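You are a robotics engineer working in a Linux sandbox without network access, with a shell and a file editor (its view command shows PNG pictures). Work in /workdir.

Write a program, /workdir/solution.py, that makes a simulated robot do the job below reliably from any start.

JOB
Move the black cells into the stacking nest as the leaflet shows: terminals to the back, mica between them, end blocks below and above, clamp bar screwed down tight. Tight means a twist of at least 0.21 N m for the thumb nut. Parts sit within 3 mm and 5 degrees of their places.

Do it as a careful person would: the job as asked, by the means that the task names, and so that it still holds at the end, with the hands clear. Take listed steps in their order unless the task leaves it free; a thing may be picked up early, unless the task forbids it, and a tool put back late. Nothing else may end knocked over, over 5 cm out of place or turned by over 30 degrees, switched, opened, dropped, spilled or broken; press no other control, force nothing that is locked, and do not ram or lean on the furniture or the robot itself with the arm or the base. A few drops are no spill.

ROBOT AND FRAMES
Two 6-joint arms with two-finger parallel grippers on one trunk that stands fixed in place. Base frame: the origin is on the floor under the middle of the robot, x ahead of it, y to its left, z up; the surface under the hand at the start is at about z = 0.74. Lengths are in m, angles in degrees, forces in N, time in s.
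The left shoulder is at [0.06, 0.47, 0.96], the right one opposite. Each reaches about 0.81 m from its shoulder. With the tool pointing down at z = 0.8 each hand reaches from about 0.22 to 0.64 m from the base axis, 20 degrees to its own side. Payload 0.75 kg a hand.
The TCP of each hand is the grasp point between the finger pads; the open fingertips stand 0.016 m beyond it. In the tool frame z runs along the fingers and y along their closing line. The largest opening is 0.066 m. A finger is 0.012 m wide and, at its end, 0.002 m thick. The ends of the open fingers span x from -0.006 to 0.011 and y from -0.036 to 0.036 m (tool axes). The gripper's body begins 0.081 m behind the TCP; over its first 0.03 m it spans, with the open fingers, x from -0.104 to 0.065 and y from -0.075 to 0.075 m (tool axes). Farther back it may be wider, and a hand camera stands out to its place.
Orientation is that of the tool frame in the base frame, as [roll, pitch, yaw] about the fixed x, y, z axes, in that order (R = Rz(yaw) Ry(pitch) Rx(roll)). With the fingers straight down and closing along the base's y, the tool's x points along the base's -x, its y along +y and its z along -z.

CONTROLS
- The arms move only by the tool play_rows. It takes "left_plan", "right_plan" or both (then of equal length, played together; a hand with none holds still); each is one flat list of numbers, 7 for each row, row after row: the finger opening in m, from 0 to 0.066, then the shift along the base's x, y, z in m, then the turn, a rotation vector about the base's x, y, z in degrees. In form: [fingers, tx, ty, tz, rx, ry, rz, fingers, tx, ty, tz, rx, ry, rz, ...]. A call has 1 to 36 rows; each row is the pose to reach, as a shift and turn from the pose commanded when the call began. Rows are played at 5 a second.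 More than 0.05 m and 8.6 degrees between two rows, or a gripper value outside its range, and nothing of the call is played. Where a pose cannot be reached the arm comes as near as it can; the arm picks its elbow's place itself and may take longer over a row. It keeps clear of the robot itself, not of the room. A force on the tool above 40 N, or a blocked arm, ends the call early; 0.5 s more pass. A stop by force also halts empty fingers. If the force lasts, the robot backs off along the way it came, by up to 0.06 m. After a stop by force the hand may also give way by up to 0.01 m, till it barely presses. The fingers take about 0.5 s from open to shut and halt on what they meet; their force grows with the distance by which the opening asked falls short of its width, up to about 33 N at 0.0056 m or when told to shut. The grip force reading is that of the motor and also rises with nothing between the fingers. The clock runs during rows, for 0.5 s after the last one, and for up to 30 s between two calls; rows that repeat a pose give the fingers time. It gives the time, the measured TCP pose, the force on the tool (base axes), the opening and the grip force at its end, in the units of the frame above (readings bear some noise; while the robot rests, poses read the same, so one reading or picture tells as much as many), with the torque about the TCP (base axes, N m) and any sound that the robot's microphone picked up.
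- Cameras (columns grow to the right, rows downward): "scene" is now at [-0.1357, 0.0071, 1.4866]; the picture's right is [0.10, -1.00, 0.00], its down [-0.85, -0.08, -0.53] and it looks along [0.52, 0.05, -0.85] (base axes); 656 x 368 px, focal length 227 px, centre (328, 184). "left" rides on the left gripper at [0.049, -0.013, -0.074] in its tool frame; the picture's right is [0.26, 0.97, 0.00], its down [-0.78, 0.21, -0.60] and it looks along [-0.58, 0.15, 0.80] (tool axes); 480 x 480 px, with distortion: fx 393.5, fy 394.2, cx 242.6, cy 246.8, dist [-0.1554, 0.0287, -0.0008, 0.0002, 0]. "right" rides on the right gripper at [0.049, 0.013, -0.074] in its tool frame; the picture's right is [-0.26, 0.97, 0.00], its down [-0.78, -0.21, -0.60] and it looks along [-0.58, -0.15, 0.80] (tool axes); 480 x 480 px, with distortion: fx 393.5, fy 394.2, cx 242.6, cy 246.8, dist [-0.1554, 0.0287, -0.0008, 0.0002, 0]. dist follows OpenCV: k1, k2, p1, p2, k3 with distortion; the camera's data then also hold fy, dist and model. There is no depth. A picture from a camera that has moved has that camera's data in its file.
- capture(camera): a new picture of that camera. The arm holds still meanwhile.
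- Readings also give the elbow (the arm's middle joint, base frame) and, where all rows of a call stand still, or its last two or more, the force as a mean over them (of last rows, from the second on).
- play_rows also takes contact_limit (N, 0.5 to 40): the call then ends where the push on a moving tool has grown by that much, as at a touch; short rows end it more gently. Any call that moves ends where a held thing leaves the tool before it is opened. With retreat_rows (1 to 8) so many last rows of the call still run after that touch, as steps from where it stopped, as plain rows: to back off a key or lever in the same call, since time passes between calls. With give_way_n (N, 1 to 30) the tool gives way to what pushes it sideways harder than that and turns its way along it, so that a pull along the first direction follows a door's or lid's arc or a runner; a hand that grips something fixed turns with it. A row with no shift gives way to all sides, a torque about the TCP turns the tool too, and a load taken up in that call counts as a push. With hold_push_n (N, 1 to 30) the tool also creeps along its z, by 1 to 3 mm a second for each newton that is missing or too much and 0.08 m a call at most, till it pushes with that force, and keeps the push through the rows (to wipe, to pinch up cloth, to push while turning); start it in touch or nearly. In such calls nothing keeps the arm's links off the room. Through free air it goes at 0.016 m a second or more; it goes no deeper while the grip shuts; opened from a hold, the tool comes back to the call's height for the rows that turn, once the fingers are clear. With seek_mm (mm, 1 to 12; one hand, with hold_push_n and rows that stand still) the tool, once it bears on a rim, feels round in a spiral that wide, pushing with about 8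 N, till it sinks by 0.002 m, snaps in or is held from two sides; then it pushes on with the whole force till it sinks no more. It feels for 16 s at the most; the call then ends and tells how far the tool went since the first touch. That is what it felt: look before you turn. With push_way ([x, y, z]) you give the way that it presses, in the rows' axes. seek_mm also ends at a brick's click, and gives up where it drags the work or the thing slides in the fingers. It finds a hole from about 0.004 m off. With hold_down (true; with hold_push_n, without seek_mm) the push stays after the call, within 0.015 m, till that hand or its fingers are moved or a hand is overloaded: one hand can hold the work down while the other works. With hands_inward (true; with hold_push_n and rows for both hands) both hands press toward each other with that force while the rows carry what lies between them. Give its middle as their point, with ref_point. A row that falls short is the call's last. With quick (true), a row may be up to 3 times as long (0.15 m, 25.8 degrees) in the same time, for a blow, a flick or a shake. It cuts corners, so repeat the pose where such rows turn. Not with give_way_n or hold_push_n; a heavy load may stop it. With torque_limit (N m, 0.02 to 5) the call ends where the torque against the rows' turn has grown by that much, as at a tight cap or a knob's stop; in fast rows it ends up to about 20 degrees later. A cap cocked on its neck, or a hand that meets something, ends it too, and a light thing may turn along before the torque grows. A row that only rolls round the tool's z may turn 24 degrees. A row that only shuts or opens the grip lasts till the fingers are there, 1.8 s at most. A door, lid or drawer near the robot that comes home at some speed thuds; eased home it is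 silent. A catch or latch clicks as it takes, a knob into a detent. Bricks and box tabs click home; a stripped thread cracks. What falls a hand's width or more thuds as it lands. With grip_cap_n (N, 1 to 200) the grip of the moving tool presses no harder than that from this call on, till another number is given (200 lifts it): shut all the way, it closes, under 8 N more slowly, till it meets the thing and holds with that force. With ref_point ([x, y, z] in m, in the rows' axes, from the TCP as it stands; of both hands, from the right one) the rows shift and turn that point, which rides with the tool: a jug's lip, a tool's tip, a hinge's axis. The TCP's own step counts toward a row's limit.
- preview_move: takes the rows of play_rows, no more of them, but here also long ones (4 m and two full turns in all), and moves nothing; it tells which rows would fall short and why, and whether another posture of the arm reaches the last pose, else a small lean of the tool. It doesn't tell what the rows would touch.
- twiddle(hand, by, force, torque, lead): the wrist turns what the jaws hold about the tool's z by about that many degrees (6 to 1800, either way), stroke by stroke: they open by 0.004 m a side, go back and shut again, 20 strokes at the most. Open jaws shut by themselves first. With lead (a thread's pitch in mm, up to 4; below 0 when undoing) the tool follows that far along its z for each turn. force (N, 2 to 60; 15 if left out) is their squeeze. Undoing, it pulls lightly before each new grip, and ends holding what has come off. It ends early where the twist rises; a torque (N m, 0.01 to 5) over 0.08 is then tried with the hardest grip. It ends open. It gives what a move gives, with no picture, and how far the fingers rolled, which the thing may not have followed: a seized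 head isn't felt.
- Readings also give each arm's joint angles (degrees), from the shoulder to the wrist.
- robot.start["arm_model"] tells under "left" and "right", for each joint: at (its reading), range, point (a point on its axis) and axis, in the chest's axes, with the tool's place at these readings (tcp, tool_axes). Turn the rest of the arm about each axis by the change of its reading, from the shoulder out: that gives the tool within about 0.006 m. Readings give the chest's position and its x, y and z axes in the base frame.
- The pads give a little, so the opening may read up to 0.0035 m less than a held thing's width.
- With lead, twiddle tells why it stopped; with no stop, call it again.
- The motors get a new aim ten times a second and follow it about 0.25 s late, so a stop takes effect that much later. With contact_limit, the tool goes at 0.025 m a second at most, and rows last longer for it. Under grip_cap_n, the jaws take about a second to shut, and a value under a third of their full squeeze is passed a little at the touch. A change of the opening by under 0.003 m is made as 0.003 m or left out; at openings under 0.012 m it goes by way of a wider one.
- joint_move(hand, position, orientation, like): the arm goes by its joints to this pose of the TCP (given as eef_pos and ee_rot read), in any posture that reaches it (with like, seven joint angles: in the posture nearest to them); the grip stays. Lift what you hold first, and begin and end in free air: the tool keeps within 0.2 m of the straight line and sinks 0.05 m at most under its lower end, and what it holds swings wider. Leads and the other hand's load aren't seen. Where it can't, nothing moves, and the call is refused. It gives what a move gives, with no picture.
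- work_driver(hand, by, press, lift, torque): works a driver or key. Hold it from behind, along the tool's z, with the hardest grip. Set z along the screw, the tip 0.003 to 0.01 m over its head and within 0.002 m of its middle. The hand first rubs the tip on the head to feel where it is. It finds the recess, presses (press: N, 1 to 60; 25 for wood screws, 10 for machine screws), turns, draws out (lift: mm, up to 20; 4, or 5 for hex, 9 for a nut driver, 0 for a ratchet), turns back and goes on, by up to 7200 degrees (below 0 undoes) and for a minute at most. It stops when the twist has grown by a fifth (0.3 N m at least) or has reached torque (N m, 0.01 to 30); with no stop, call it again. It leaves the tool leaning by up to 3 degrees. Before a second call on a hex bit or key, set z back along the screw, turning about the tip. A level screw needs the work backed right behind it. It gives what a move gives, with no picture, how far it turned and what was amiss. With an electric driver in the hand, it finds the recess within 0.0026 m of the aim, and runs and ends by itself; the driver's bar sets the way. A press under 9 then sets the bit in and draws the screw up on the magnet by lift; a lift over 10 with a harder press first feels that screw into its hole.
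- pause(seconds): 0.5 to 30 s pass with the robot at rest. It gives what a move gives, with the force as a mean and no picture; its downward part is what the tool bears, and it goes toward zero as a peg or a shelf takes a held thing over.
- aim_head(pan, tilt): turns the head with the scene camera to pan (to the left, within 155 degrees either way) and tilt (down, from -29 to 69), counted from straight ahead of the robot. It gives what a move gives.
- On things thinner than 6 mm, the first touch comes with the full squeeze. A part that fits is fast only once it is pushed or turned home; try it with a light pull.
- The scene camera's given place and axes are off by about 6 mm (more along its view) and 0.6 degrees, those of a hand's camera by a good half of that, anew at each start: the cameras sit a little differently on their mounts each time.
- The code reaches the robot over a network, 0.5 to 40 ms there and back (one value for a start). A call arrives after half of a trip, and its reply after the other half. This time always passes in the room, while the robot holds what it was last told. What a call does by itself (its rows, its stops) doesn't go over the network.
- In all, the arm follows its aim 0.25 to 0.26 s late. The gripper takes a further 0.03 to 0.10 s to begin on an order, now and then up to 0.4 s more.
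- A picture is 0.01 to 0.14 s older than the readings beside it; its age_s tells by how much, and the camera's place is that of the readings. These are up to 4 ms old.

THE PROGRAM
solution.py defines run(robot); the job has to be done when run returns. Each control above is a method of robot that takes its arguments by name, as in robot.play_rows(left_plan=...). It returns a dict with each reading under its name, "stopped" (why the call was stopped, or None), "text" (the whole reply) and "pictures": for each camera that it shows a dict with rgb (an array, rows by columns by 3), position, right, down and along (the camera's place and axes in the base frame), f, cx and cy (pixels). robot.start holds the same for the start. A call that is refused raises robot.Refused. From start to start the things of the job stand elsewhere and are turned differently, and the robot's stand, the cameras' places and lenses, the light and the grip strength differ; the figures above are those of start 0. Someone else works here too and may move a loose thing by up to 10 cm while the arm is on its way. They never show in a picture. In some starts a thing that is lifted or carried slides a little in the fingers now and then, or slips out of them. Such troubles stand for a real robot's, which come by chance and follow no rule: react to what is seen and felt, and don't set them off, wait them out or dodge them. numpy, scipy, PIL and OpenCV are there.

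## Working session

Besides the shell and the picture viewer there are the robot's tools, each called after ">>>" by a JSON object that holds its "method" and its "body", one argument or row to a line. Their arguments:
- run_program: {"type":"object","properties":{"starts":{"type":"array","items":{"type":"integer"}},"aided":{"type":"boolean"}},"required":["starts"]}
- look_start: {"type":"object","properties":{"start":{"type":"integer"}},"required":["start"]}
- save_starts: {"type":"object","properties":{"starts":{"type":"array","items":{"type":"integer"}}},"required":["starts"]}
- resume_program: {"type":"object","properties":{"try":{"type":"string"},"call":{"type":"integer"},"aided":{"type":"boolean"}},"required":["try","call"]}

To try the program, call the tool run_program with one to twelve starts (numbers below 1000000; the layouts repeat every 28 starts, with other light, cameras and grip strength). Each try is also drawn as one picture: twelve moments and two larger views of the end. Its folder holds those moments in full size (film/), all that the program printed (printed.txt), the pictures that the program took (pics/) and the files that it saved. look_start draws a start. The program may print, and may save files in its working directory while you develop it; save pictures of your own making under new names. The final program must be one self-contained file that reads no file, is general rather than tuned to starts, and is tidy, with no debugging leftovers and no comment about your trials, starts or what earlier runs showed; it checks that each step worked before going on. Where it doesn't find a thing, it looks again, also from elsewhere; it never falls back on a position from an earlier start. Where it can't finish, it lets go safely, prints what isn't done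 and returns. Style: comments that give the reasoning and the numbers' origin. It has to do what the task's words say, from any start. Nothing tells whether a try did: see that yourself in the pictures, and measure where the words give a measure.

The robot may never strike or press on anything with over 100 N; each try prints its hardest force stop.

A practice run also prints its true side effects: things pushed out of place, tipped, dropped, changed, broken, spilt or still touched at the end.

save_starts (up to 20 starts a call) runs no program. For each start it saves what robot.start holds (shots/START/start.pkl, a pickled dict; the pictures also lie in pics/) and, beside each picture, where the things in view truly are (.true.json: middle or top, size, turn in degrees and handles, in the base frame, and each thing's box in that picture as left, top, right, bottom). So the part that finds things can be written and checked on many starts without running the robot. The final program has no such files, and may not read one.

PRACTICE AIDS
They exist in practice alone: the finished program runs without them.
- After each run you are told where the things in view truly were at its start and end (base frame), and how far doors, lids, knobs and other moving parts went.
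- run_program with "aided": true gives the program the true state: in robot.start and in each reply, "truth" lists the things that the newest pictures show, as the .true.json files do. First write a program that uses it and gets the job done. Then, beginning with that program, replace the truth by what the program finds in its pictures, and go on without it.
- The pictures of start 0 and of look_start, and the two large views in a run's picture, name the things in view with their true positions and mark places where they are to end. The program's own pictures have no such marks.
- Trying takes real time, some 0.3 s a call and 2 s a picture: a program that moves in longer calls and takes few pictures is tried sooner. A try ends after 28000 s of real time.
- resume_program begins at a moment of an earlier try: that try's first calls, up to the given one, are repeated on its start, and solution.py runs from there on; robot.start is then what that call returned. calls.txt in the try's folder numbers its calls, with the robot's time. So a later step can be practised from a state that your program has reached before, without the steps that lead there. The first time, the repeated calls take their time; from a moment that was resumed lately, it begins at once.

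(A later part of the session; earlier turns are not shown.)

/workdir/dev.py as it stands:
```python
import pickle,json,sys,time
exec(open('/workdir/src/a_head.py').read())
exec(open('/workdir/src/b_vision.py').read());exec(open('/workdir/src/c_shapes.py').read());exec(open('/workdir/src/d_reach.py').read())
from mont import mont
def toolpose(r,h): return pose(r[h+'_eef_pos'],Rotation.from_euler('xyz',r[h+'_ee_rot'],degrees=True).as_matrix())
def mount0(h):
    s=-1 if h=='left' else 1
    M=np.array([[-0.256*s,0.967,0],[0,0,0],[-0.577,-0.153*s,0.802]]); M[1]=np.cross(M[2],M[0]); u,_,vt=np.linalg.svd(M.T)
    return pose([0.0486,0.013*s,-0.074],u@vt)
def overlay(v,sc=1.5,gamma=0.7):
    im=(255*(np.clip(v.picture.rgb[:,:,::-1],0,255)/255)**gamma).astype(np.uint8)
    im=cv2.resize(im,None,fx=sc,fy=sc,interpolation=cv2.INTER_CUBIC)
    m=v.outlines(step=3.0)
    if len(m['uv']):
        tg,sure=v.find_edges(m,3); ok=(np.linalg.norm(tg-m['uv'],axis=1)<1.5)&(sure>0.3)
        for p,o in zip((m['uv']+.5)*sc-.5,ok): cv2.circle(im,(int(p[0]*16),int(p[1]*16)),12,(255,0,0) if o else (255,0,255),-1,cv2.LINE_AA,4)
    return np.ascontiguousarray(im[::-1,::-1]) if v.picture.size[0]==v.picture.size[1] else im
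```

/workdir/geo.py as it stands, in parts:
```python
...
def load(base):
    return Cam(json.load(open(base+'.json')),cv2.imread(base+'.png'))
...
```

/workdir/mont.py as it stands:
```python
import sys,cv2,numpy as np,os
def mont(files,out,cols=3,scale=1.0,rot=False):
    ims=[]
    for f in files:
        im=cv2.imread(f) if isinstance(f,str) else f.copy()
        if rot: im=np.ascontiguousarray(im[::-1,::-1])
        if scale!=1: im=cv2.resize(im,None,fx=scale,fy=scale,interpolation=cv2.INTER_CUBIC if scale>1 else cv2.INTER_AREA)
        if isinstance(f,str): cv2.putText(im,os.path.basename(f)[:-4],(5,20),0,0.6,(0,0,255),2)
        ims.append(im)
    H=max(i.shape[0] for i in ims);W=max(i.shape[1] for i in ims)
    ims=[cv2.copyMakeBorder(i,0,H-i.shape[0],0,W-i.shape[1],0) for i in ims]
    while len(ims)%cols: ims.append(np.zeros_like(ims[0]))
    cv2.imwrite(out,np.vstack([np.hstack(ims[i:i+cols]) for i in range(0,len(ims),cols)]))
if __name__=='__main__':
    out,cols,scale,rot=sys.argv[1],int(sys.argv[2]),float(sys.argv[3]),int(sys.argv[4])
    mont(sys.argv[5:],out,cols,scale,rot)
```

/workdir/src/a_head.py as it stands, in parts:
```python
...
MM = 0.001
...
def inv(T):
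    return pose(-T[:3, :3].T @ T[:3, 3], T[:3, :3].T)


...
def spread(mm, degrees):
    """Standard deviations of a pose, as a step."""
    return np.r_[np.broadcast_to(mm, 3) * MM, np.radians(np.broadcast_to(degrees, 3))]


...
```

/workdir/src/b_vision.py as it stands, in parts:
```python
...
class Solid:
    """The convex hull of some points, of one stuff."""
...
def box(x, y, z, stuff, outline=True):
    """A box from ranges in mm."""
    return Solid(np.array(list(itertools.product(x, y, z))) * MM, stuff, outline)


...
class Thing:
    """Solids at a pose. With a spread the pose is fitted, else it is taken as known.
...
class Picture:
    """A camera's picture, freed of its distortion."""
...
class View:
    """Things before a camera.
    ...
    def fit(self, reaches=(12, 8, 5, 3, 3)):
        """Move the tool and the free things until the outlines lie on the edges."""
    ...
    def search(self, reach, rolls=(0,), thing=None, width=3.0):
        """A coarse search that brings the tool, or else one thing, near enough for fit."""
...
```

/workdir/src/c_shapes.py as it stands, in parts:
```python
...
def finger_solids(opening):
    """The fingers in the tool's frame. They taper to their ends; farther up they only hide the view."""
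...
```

View /workdir/tmp/a.png

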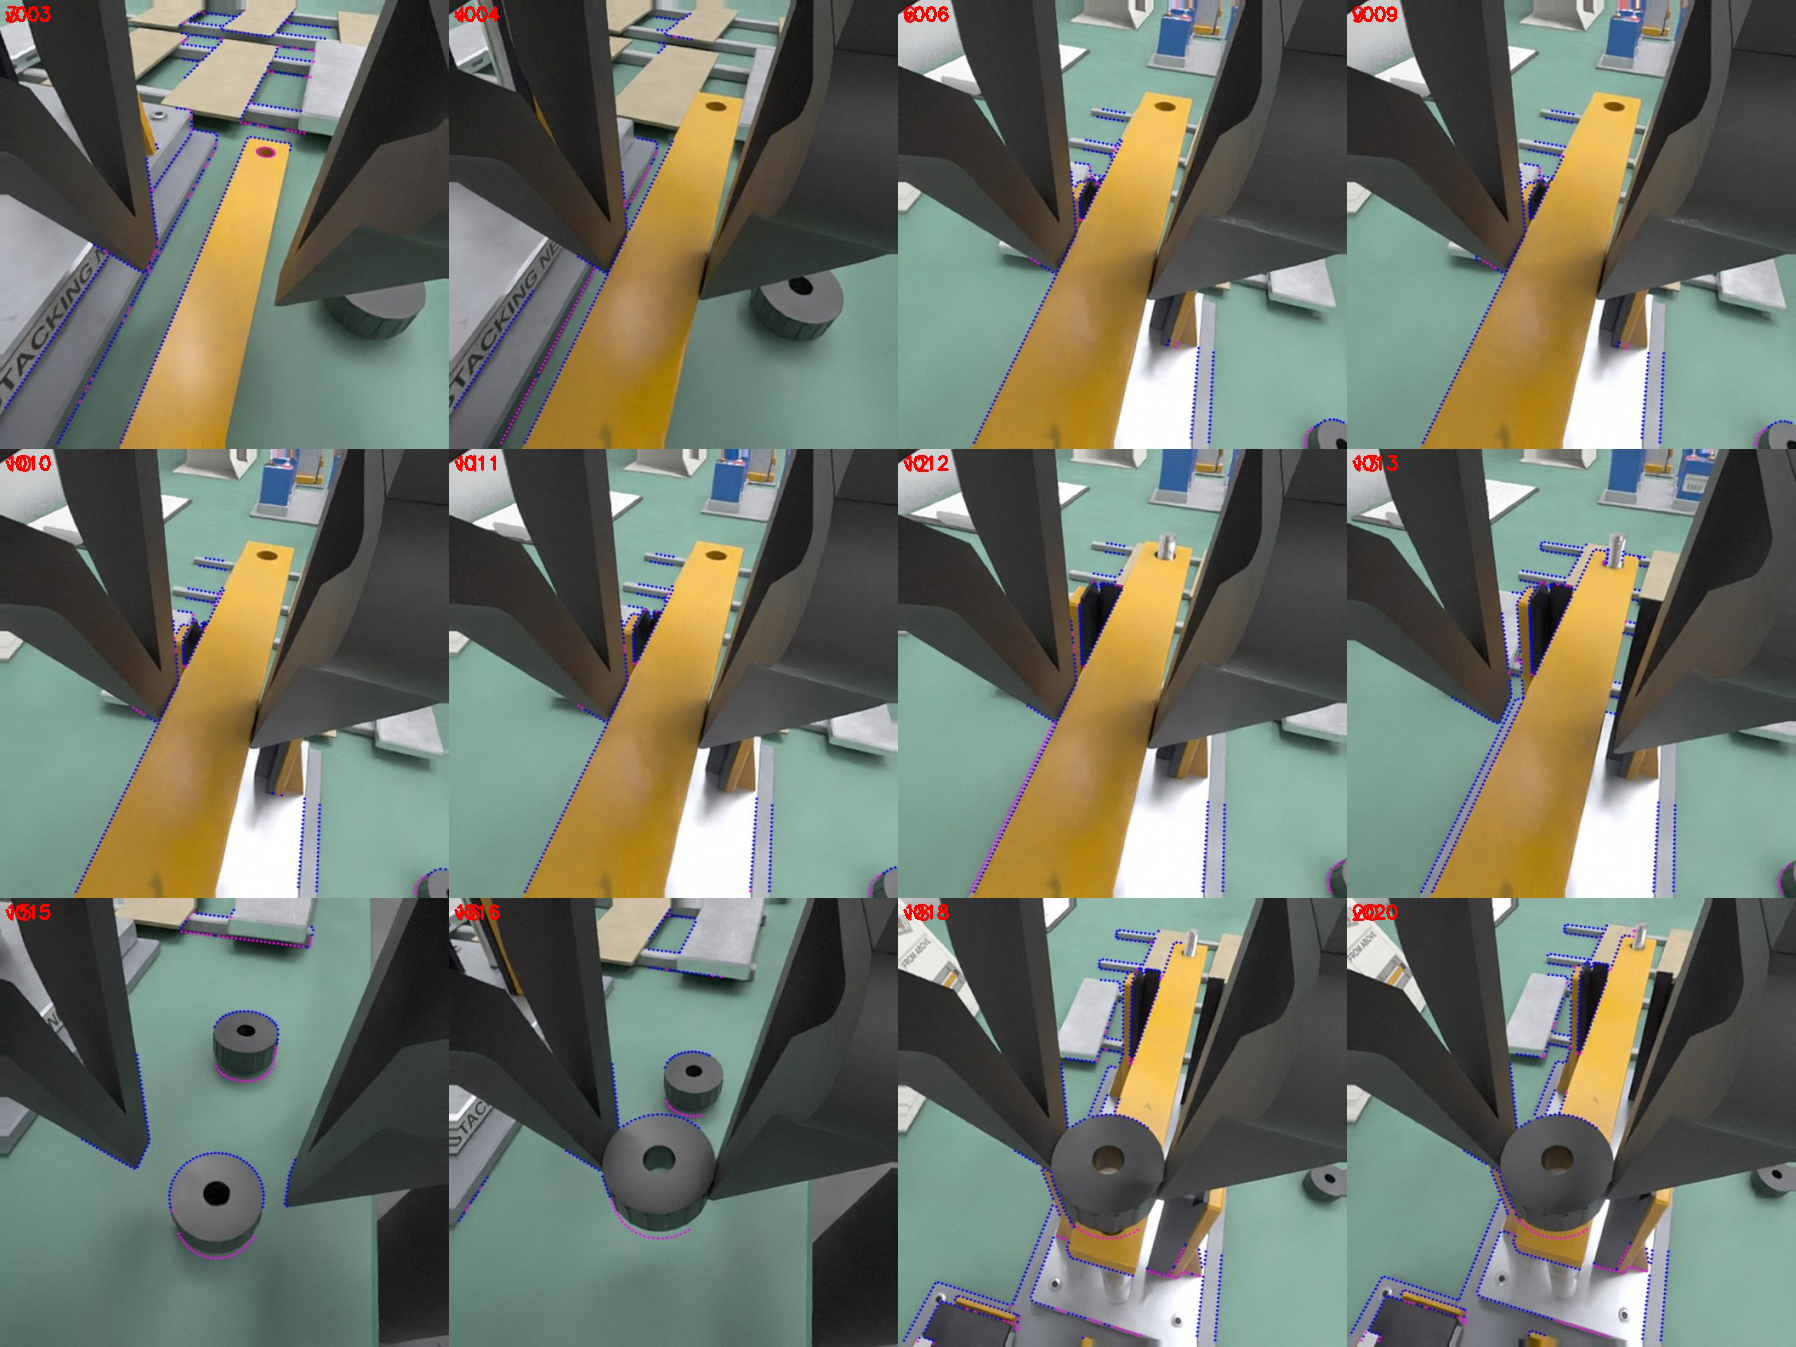

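```bash
cd /workdir; cat > t2.py <<'E'
from dev import *
L=pickle.load(open('runs/005_start13/log.pkl','rb'))
def fs(opening):
    half=opening/2/MM;S=[]
    for s in(-1,1):
        end=[(x,y,15.7) for x in(-1,9) for y in(0,1.5)]
        mid=[(-14.9,3.6,-25),(-14.9,19,-25),(17,5,-25),(17,19.6,-25)]
        up=[(-21,5,-42),(-21,25,-42),(21,7,-42),(21,26,-42)]
        top=[(-20,8,-52),(-20,26,-52),(20,9,-52),(20,26,-52)]
        f=lambda pts:[(x*MM,s*(half+y)*MM,z*MM) for x,y,z in pts]
        S+=[Solid(f(end+mid),'finger'),Solid(f(mid+up+top),'finger'),box((-19,19),(s*(half+7),s*(half+26)),(-72,-50),'finger')]
    return S
m=mount0('left');ims=[]
for i in range(0,6):
    l=L[i];pic=Picture(l['pic']);op=l['r']['left_opening']
    if i==0:
        f=Thing(finger_solids(op),np.eye(4),spread(3,.2),True)
        v=View(pic,[Thing([box((-2000,2000),(-2000,2000),(500,600),'light')],np.eye(4),None,True),f],np.eye(4),m,np.eye(6)*1e-8)
        v.search(33,thing=f);v.fit((12,8,5,3,3));m=inv(f.T)@m;print(f.matched,f.seen)
    v=View(pic,[Thing([box((-2000,2000),(-2000,2000),(500,600),'light')],np.eye(4),None,True),Thing(fs(op),np.eye(4),None,True)],np.eye(4),m,np.eye(6)*1e-8)
    ims.append(overlay(v,1.1,0.55))
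mont(ims,'tmp/a.png',3)
E
python3 t2.py; ls runs/009_start16/pics | tail -60 | grep png | tr '\n' ' '
```

```text
70 82
000_left.png 000_right.png 000_scene.png 008_left.png 009_left.png 012_left.png 014_left.png 019_left.png 022_left.png 027_left.png 033_left.png 039_left.png 042_left.png 045_left.png 047_left.png 049_left.png 052_left.png 056_left.png 058_left.png 063_left.png 065_left.png 071_left.png 077_left.png 082_left.png 086_left.png 089_left.png 091_left.png 093_left.png 095_left.png 097_left.png 
```

View /workdir/tmp/a.png

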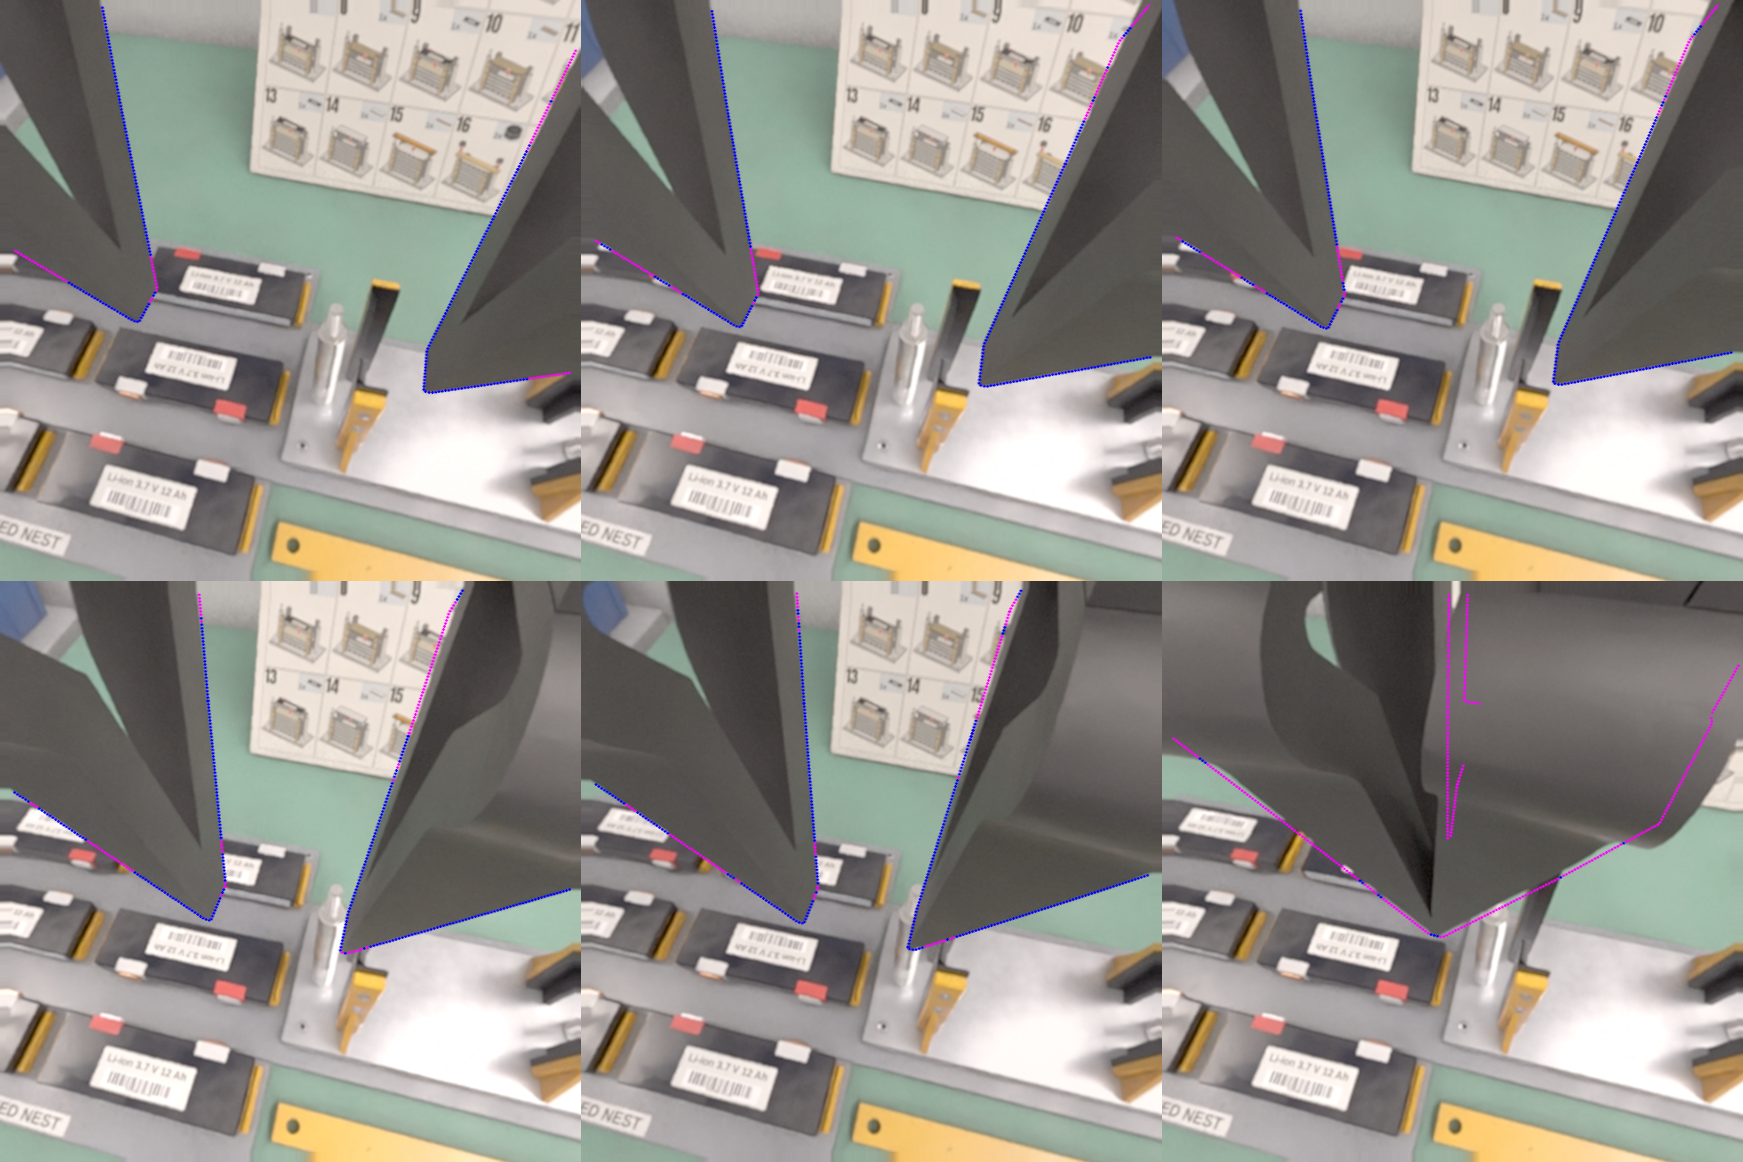

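```bash
cd /workdir && ls && wc -l src/*.py && cat src/a_head.py src/b_vision.py
```

```text
__pycache__
an3.py
an4.py
build.sh
debug.py
dev.py
ex2.py
ex3.py
ex4.py
ex5.py
ex6.py
ex_base.py
exlib.py
fingfit.py
geo.py
geofit.py
geofit2.py
geofit3.py
gripfit.py
kin.py
mont.py
pics
pl1.py
runs
shots
solution.py
src
start0
t1.py
t2.py
tmp
zz.py
   68 src/a_head.py
  302 src/b_vision.py
   62 src/c_shapes.py
  126 src/d_reach.py
  140 src/e_arm.py
   97 src/f_bench.py
  795 total
"""Stack six cells with mica and end blocks in the stacking nest and clamp them."""
import itertools

import cv2
import numpy as np
from scipy.linalg import block_diag
from scipy.spatial import ConvexHull
from scipy.spatial.transform import Rotation

# ---------------------------------------------------------------------------
# Poses are 4 x 4 matrices. Lengths are in m, angles in degrees.
# ---------------------------------------------------------------------------
MM = 0.001


def pose(p=(0, 0, 0), R=None):
    T = np.eye(4)
    T[:3, 3] = p
    if R is not None:
        T[:3, :3] = R
    return T


def shift(x=0.0, y=0.0, z=0.0):
    return pose((x, y, z))


def turn(axis, degrees):
    c, s = np.cos(np.radians(degrees)), np.sin(np.radians(degrees))
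    i, j = {"x": (1, 2), "y": (2, 0), "z": (0, 1)}[axis]
    T = np.eye(4)
    T[i, i], T[i, j], T[j, i], T[j, j] = c, -s, s, c
    return T


def inv(T):
    return pose(-T[:3, :3].T @ T[:3, 3], T[:3, :3].T)


def apply(T, points):
    return np.asarray(points, float) @ T[:3, :3].T + T[:3, 3]


def nudged(T, step):
    """T shifted by step[:3] and turned about its own origin by step[3:] (rad, outer axes)."""
    return pose(T[:3, 3] + step[:3], cv2.Rodrigues(np.array(step[3:], float))[0] @ T[:3, :3])


def between(A, B):
    """The step for which nudged(A, step) is B."""
    return np.r_[B[:3, 3] - A[:3, 3], Rotation.from_matrix(B[:3, :3] @ A[:3, :3].T).as_rotvec()]


def heading(T):
    return np.degrees(np.arctan2(T[1, 0], T[0, 0]))


def wrap(degrees, period=360.0):
    return (degrees + period / 2) % period - period / 2


def spread(mm, degrees):
    """Standard deviations of a pose, as a step."""
    return np.r_[np.broadcast_to(mm, 3) * MM, np.radians(np.broadcast_to(degrees, 3))]


def raised(T, height):
    return shift(z=height) @ T


# ---------------------------------------------------------------------------
# Seeing: the known shapes are drawn into a picture and moved until their
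# outlines lie on the picture's edges.
# ---------------------------------------------------------------------------
# Colour of each stuff as (log brightness, red against green, green against
# blue), see Picture.colour, and how much its brightness varies with the gloss.
STUFFS = {
    "unknown": ((5.0, 0.0, 0.0), 9.0),
    "green": ((4.94, -0.90, 0.18), 0.20),
    "orange": ((5.04, 0.95, 1.60), 0.30),
    "tan": ((5.25, 0.42, 0.36), 0.20),
    "black": ((3.95, 0.00, 0.00), 0.35),
    "finger": ((3.85, 0.00, 0.05), 0.20),
    "grey": ((4.80, 0.00, -0.06), 0.15),
    "metal": ((5.25, 0.00, -0.05), 0.30),
    "white": ((5.45, 0.00, 0.00), 0.15),
    "red": ((4.85, 2.90, 0.00), 0.25),
    "light": ((5.00, -0.30, 0.10), 0.25),
}
STUFF = {name: i for i, name in enumerate(STUFFS)}
COLOUR = np.array([c for c, _ in STUFFS.values()])
COLOUR_SD = np.array([(sd, 0.15 + sd * (sd > 1), 0.15 + sd * (sd > 1)) for _, sd in STUFFS.values()])


class Solid:
    """The convex hull of some points, of one stuff."""

    def __init__(self, points, stuff, outline=True):
        self.points = np.array(points, float)
        self.stuff = STUFF[stuff]
        self.outline = outline          # False: it only hides what is behind it
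        hull = ConvexHull(self.points)
        _, first, face = np.unique(np.round(hull.equations, 5) + 0.0, axis=0, return_index=True,
                                   return_inverse=True)
        self.planes = hull.equations[first]
        edges = [(*np.delete(corners, k), face[i], face[j])
                 for i, corners in enumerate(hull.simplices)
                 for k, j in enumerate(hull.neighbors[i]) if i < j and face[i] != face[j]]
        self.edges = np.array(edges)


def box(x, y, z, stuff, outline=True):
    """A box from ranges in mm."""
    return Solid(np.array(list(itertools.product(x, y, z))) * MM, stuff, outline)


def cylinder(x, y, radius, z, stuff, outline=True, sides=24):
    """An upright cylinder, in mm."""
    a = np.arange(sides) * 2 * np.pi / sides
    return Solid([(MM * (x + radius * np.cos(t)), MM * (y + radius * np.sin(t)), MM * h) for t in a for h in z],
                 stuff, outline)


class Thing:
    """Solids at a pose. With a spread the pose is fitted, else it is taken as known.

    The pose of a thing that rides with the camera is in the tool's frame."""

    def __init__(self, solids, T, sd=None, rides=False):
        self.solids, self.T, self.sd, self.rides = solids, T, sd, rides
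        self.expected = T
        self.seen = self.matched = 0    # outline points in view, and those found on an edge
        self.sd_left = sd


class Picture:
    """A camera's picture, freed of its distortion."""

    def __init__(self, data):
        rgb = np.ascontiguousarray(data["rgb"])
        self.f, self.centre = data["f"], np.array([data["cx"], data["cy"]], float)
        self.valid = np.ones(rgb.shape[:2], bool)
        if "dist" in data:
            rim = 24                    # px that the corners move out
            K = np.array([[self.f, 0, data["cx"]], [0, data["fy"], data["cy"]], [0, 0, 1]])
            self.centre += rim
            flat = np.array([[self.f, 0, self.centre[0]], [0, self.f, self.centre[1]], [0, 0, 1]])
            size = (rgb.shape[1] + 2 * rim, rgb.shape[0] + 2 * rim)
            mx, my = cv2.initUndistortRectifyMap(K, np.array(data["dist"], float), None, flat, size, cv2.CV_32FC1)
            self.valid = (mx > 1) & (my > 1) & (mx < rgb.shape[1] - 2) & (my < rgb.shape[0] - 2)
            rgb = cv2.remap(rgb, mx, my, cv2.INTER_CUBIC, borderMode=cv2.BORDER_REPLICATE)
        self.rgb = rgb.astype(np.float32)
        self.size = np.array(rgb.shape[1::-1])
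        R, G, B = cv2.split(cv2.GaussianBlur(self.rgb, (0, 0), 0.7))
        self.colour = cv2.merge([np.log((R + G + B) / 3 + 25), 6 * (R - G) / (R + G + 40), 3 * (G - B) / (G + B + 40)])
        u, _, vt = np.linalg.svd(np.array([data["right"], data["down"], data["along"]], float).T)
        self.T = pose(data["position"], u @ vt)

    def pixel(self, X):
        return X[..., :2] / np.maximum(X[..., 2:], 1e-3) * self.f + self.centre

    def ray(self, uv):
        uv = np.asarray(uv, float)
        return np.concatenate([(uv - self.centre) / self.f, np.ones(uv.shape[:-1] + (1,))], -1)

    def inside(self, uv):
        i = np.clip(np.round(uv), 0, self.size - 1).astype(int)
        return ((uv > 1) & (uv < self.size - 2)).all(-1) & self.valid[i[..., 1], i[..., 0]]


def pick(image, uv):
    """The image's values at rows of points."""
    return cv2.remap(image, np.asarray(uv, np.float32), None, cv2.INTER_LINEAR, borderMode=cv2.BORDER_REPLICATE)


class View:
    """Things before a camera.

    tool is the pose that carries the camera, doubt its covariance, mount the camera's pose on it."""

    NEAR = 0.02                         # nothing is drawn nearer to the camera than this

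    def __init__(self, picture, things, tool, mount, doubt):
        self.picture, self.things, self.tool, self.mount, self.doubt = picture, things, tool, mount, doubt
        self.expected = tool

    def relative(self, thing):
        return inv(self.mount) @ (thing.T if thing.rides else inv(self.tool) @ thing.T)

    def cast(self, uv):
        """Depth, stuff and thing (-1 for none) that the rays through these pixels meet first."""
        rays = self.picture.ray(uv)
        depth, stuff, owner = np.full(len(uv), 9.0), np.zeros(len(uv), int), np.full(len(uv), -1)
        for n, thing in enumerate(self.things):
            T = self.relative(thing)
            eye = inv(T)[:3, 3]
            for solid in thing.solids:
                X = apply(T, solid.points)
                if X[:, 2].max() < self.NEAR:
                    continue
                some = np.arange(len(uv))
                if X[:, 2].min() > 0.002:
                    corners = self.picture.pixel(X)
                    lo, hi = corners.min(0), corners.max(0)
                    some = np.flatnonzero((uv[:, 0] > lo[0]) & (uv[:, 0] < hi[0])
                                          & (uv[:, 1] > lo[1]) & (uv[:, 1] < hi[1]))
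                    if not len(some):
                        continue
                rate = rays[some] @ (T[:3, :3] @ solid.planes[:, :3].T) + 1e-12
                t = -(solid.planes[:, :3] @ eye + solid.planes[:, 3]) / rate
                enter, leave = np.where(rate < 0, t, 0).max(1), np.where(rate > 0, t, 9).min(1)
                hit = (enter < leave) & (enter < depth[some])
                depth[some[hit]], stuff[some[hit]], owner[some[hit]] = enter[hit], solid.stuff, n
        return depth, stuff, owner

    def outlines(self, step=5.0, clear=2.5):
        """Points every step px along the visible borders between stuffs that differ clearly."""
        pic, ends, who = self.picture, [], []
        for n, thing in enumerate(self.things):
            T = self.relative(thing)
            eye = inv(T)[:3, 3]
            for k, solid in enumerate(thing.solids):
                if solid.outline:
                    facing = solid.planes[:, :3] @ eye + solid.planes[:, 3] > 0
                    e = np.flatnonzero(facing[solid.edges[:, 2]] | facing[solid.edges[:, 3]])
                    ends.append(apply(T, solid.points)[solid.edges[e, :2]])
                    who.append(np.c_[np.full(len(e), n), np.full(len(e), k), e])
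        ends, who = np.concatenate(ends), np.concatenate(who)
        # Cut each edge to the part that is in view.
        lo, hi = np.zeros(len(ends)), np.ones(len(ends))
        left, right = pic.ray([[0, 0], pic.size])
        for normal, offset in (((0, 0, 1), self.NEAR), ((1, 0, -left[0]), 0), ((-1, 0, right[0]), 0),
                               ((0, 1, -left[1]), 0), ((0, -1, right[1]), 0)):
            a, b = (ends @ np.array(normal, float) - offset).T
            t = a / (a - b + 1e-12)
            lo, hi = np.where(a < 0, np.maximum(lo, np.where(b < 0, 2, t)), lo), np.where(b < 0, np.minimum(hi, t), hi)
        keep = lo < hi
        ends, who, lo, hi = ends[keep], who[keep], lo[keep, None], hi[keep, None]
        A, B = (ends[:, 0] + t * (ends[:, 1] - ends[:, 0]) for t in (lo, hi))
        along = pic.pixel(B) - pic.pixel(A)
        length = np.linalg.norm(along, axis=1) + 1e-9
        count = (length / step + 0.6).astype(int)
        i = np.repeat(np.arange(len(A)), count)
        s = (np.arange(len(i)) - np.repeat(np.cumsum(count) - count, count) + 0.5) / count[i]
        t = (s / B[i, 2] / (s / B[i, 2] + (1 - s) / A[i, 2]))[:, None]
        X, who = A[i] + t * (B[i] - A[i]), who[i]
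        uv, normal = pic.pixel(X), (along[:, ::-1] * (1, -1) / length[:, None])[i]
        # A border counts where this edge makes it and both stuffs reach on for some pixels.
        offsets = np.array([0.15, -0.15, clear, -clear])[:, None, None]
        depth, stuff, owner = (v.reshape(4, -1) for v in self.cast((uv + offsets * normal).reshape(-1, 2)))
        nearest = depth[:2].min(0)
        mean, var = COLOUR[stuff[0]] - COLOUR[stuff[1]], COLOUR_SD[stuff[0]] ** 2 + COLOUR_SD[stuff[1]] ** 2
        contrast = (mean ** 2 / var).sum(1)
        mine = np.where(depth[0] < depth[1], owner[0], owner[1]) == who[:, 0]
        good = ((abs(nearest - X[:, 2]) < 1.2 * MM) & mine & (stuff[0] == stuff[2]) & (stuff[1] == stuff[3])
                & (contrast > 1.5) & pic.inside(uv + 3 * normal) & pic.inside(uv - 3 * normal))
        poses = np.array([inv(self.relative(thing)) for thing in self.things])[who[good, 0]]
        return {"local": np.einsum("nij,nj->ni", poses[:, :3, :3], X[good]) + poses[:, :3, 3],
                "thing": who[good, 0], "edge": who[good, 1:], "uv": uv[good], "normal": normal[good],
                "probe": (mean / var / np.maximum(contrast, 1e-9)[:, None])[good],
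                "stuffs": stuff[:2, good].T}

    def find_edges(self, marks, reach):
        """For each outline point: where across it the expected change of colour is, and how sure that is."""
        pic = self.picture
        s = np.arange(-reach - 3, reach + 3.1)
        line = marks["uv"][:, None] + s[:, None] * marks["normal"][:, None]
        level = np.einsum("nsc,nc->ns", pick(pic.colour, line), marks["probe"])
        jump = (level[:, 5:-1] - level[:, 1:-5] + 2 * (level[:, 4:-2] - level[:, 2:-4])) / 2.4
        peak = np.ones(jump.shape, bool)
        peak[:, 1:] &= jump[:, 1:] >= jump[:, :-1]
        peak[:, :-1] &= jump[:, :-1] >= jump[:, 1:]
        merit = np.minimum(jump, 0.9) * np.exp(-0.5 * (s[3:-3] / (0.9 * reach)) ** 2) * peak * pic.inside(line[:, 3:-3])
        best = merit.argmax(1)
        sure = np.clip((jump[np.arange(len(best)), best] - 0.2) / 0.3, 0, 1) * (merit.max(1) > 0)
        # To a fraction of a pixel: the share of either side's colour on a short line across the edge.
        across = s[3:-3][best][:, None] + np.linspace(-2.5, 2.5, 11)
        rgb = pick(pic.rgb, marks["uv"][:, None] + across[..., None] * marks["normal"][:, None])
        slope = np.einsum("nsc,nc->ns", np.diff(rgb, axis=1), rgb[:, -1] - rgb[:, 0])
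        slope = np.maximum(slope - 0.3 * slope.max(1, keepdims=True), 0) + 1e-9
        found = (slope * (across[:, 1:] - 0.25)).sum(1) / slope.sum(1)
        return marks["uv"] + found[:, None] * marks["normal"], sure

    def residuals(self, marks, target, free):
        """Distances (px) of the outline points from their edges, and their slopes by all free poses."""
        res, J = np.zeros(len(target)), np.zeros((len(target), 6 + 6 * len(free)))
        for n in np.unique(marks["thing"]):
            thing, m = self.things[n], marks["thing"] == n
            camera = self.mount if thing.rides else self.tool @ self.mount
            P = apply(thing.T, marks["local"][m])
            X, normal = apply(inv(camera), P), marks["normal"][m]
            res[m] = ((self.picture.pixel(X) - target[m]) * normal).sum(1)
            g = np.c_[normal, -(normal * X[:, :2]).sum(1) / X[:, 2]] * (self.picture.f / X[:, 2:]) @ camera[:3, :3].T
            if not thing.rides:
                J[m, :6] = -np.c_[g, np.cross(P - self.tool[:3, 3], g)]
            if n in free:
                k = 6 + 6 * free.index(n)
                J[m, k:k + 6] = np.c_[g, np.cross(P - thing.T[:3, 3], g)]
        return res, J

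    def fit(self, reaches=(12, 8, 5, 3, 3)):
        """Move the tool and the free things until the outlines lie on the edges."""
        free = [n for n, thing in enumerate(self.things) if thing.sd is not None]
        H = prior = block_diag(np.linalg.inv(self.doubt), *(np.diag(self.things[n].sd ** -2.0) for n in free))
        for reach in reaches:
            marks = self.outlines()
            if not len(marks["uv"]):
                break
            target, sure = self.find_edges(marks, reach)
            for scale in (0.6 * reach, 0.35 * reach, 0.25 * reach):
                res, J = self.residuals(marks, target, free)
                # Neighbouring points err together, so each counts as if it were good to 1.5 px only.
                weight = sure / (1 + (res / scale) ** 2) ** 2 / max(1.5, 0.4 * reach) ** 2
                off = np.concatenate([between(self.expected, self.tool)]
                                     + [between(self.things[n].expected, self.things[n].T) for n in free])
                H = J.T @ (weight[:, None] * J) + prior
                step = -np.linalg.solve(H, J.T @ (weight * res) + prior @ off)
                self.tool = nudged(self.tool, step[:6])
                for k, n in enumerate(free):
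                    self.things[n].T = nudged(self.things[n].T, step[6 + 6 * k:12 + 6 * k])
            on_edge = (abs(self.residuals(marks, target, free)[0]) < 1.5) & (sure > 0.3)
            self.marks, self.on_edge = marks, on_edge
            for n, thing in enumerate(self.things):
                thing.seen, thing.matched = (marks["thing"] == n).sum(), on_edge[marks["thing"] == n].sum()
        covariance = np.linalg.inv(H)
        self.doubt_left = covariance[:6, :6]
        for k, n in enumerate(free):
            self.things[n].sd_left = np.sqrt(np.diag(covariance))[6 + 6 * k:12 + 6 * k]
        return self

    def best_shift(self, marks, reach, rolls, width):
        """The roll (degrees) and shift (px) in the picture that lay the outline points best on their edges."""
        soft = cv2.GaussianBlur(self.picture.colour, (0, 0), 0.5 * width)
        line = np.arange(-int(reach / width), int(reach / width) + 0.1) * width
        shifts = np.stack(np.meshgrid(line, line), -1).reshape(-1, 2)
        middle = marks["uv"].mean(0)
        best = (-np.inf, 0.0, np.zeros(2), middle)
        for roll in rolls:
            uv = (marks["uv"] - middle) @ turn("z", roll)[:2, :2].T + middle
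            uv = uv[:, None] + shifts
            side = width * marks["normal"][:, None]
            jump = np.einsum("nsc,nc->ns", pick(soft, uv + side) - pick(soft, uv - side), marks["probe"])
            merit = np.clip(jump, -0.3, 0.7).mean(0) - 0.03 * (shifts ** 2).sum(1) / reach ** 2
            if merit.max() > best[0]:
                best = (merit.max(), roll, shifts[merit.argmax()], middle)
        return best

    def search(self, reach, rolls=(0,), thing=None, width=3.0):
        """A coarse search that brings the tool, or else one thing, near enough for fit."""
        marks = self.outlines(step=10.0)
        index = [n for n, other in enumerate(self.things) if (other is thing if thing else not other.rides)]
        chosen = np.flatnonzero(np.isin(marks["thing"], index))
        if len(chosen) < 8:
            return 0.0
        marks = {key: value[chosen[::1 + len(chosen) // 400]] for key, value in marks.items()}
        merit, roll, move, middle = self.best_shift(marks, reach, rolls, width)
        target = (marks["uv"] - middle) @ turn("z", roll)[:2, :2].T + middle + move
        free, prior = (index, np.diag(thing.sd ** -2.0)) if thing else ([], np.linalg.inv(self.doubt))
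        for _ in range(3):
            parts = [self.residuals({**marks, "normal": np.tile(axis, (len(target), 1))}, target, free)
                     for axis in np.eye(2)]
            res, J = np.concatenate([p[0] for p in parts]), np.concatenate([p[1] for p in parts])[:, -6:]
            off = between(thing.expected, thing.T) if thing else between(self.expected, self.tool)
            weight = 1 / len(target)
            step = -np.linalg.solve(weight * J.T @ J + prior, weight * J.T @ res + prior @ off)
            if thing:
                thing.T = nudged(thing.T, step)
            else:
                self.tool = nudged(self.tool, step)
        return merit
```

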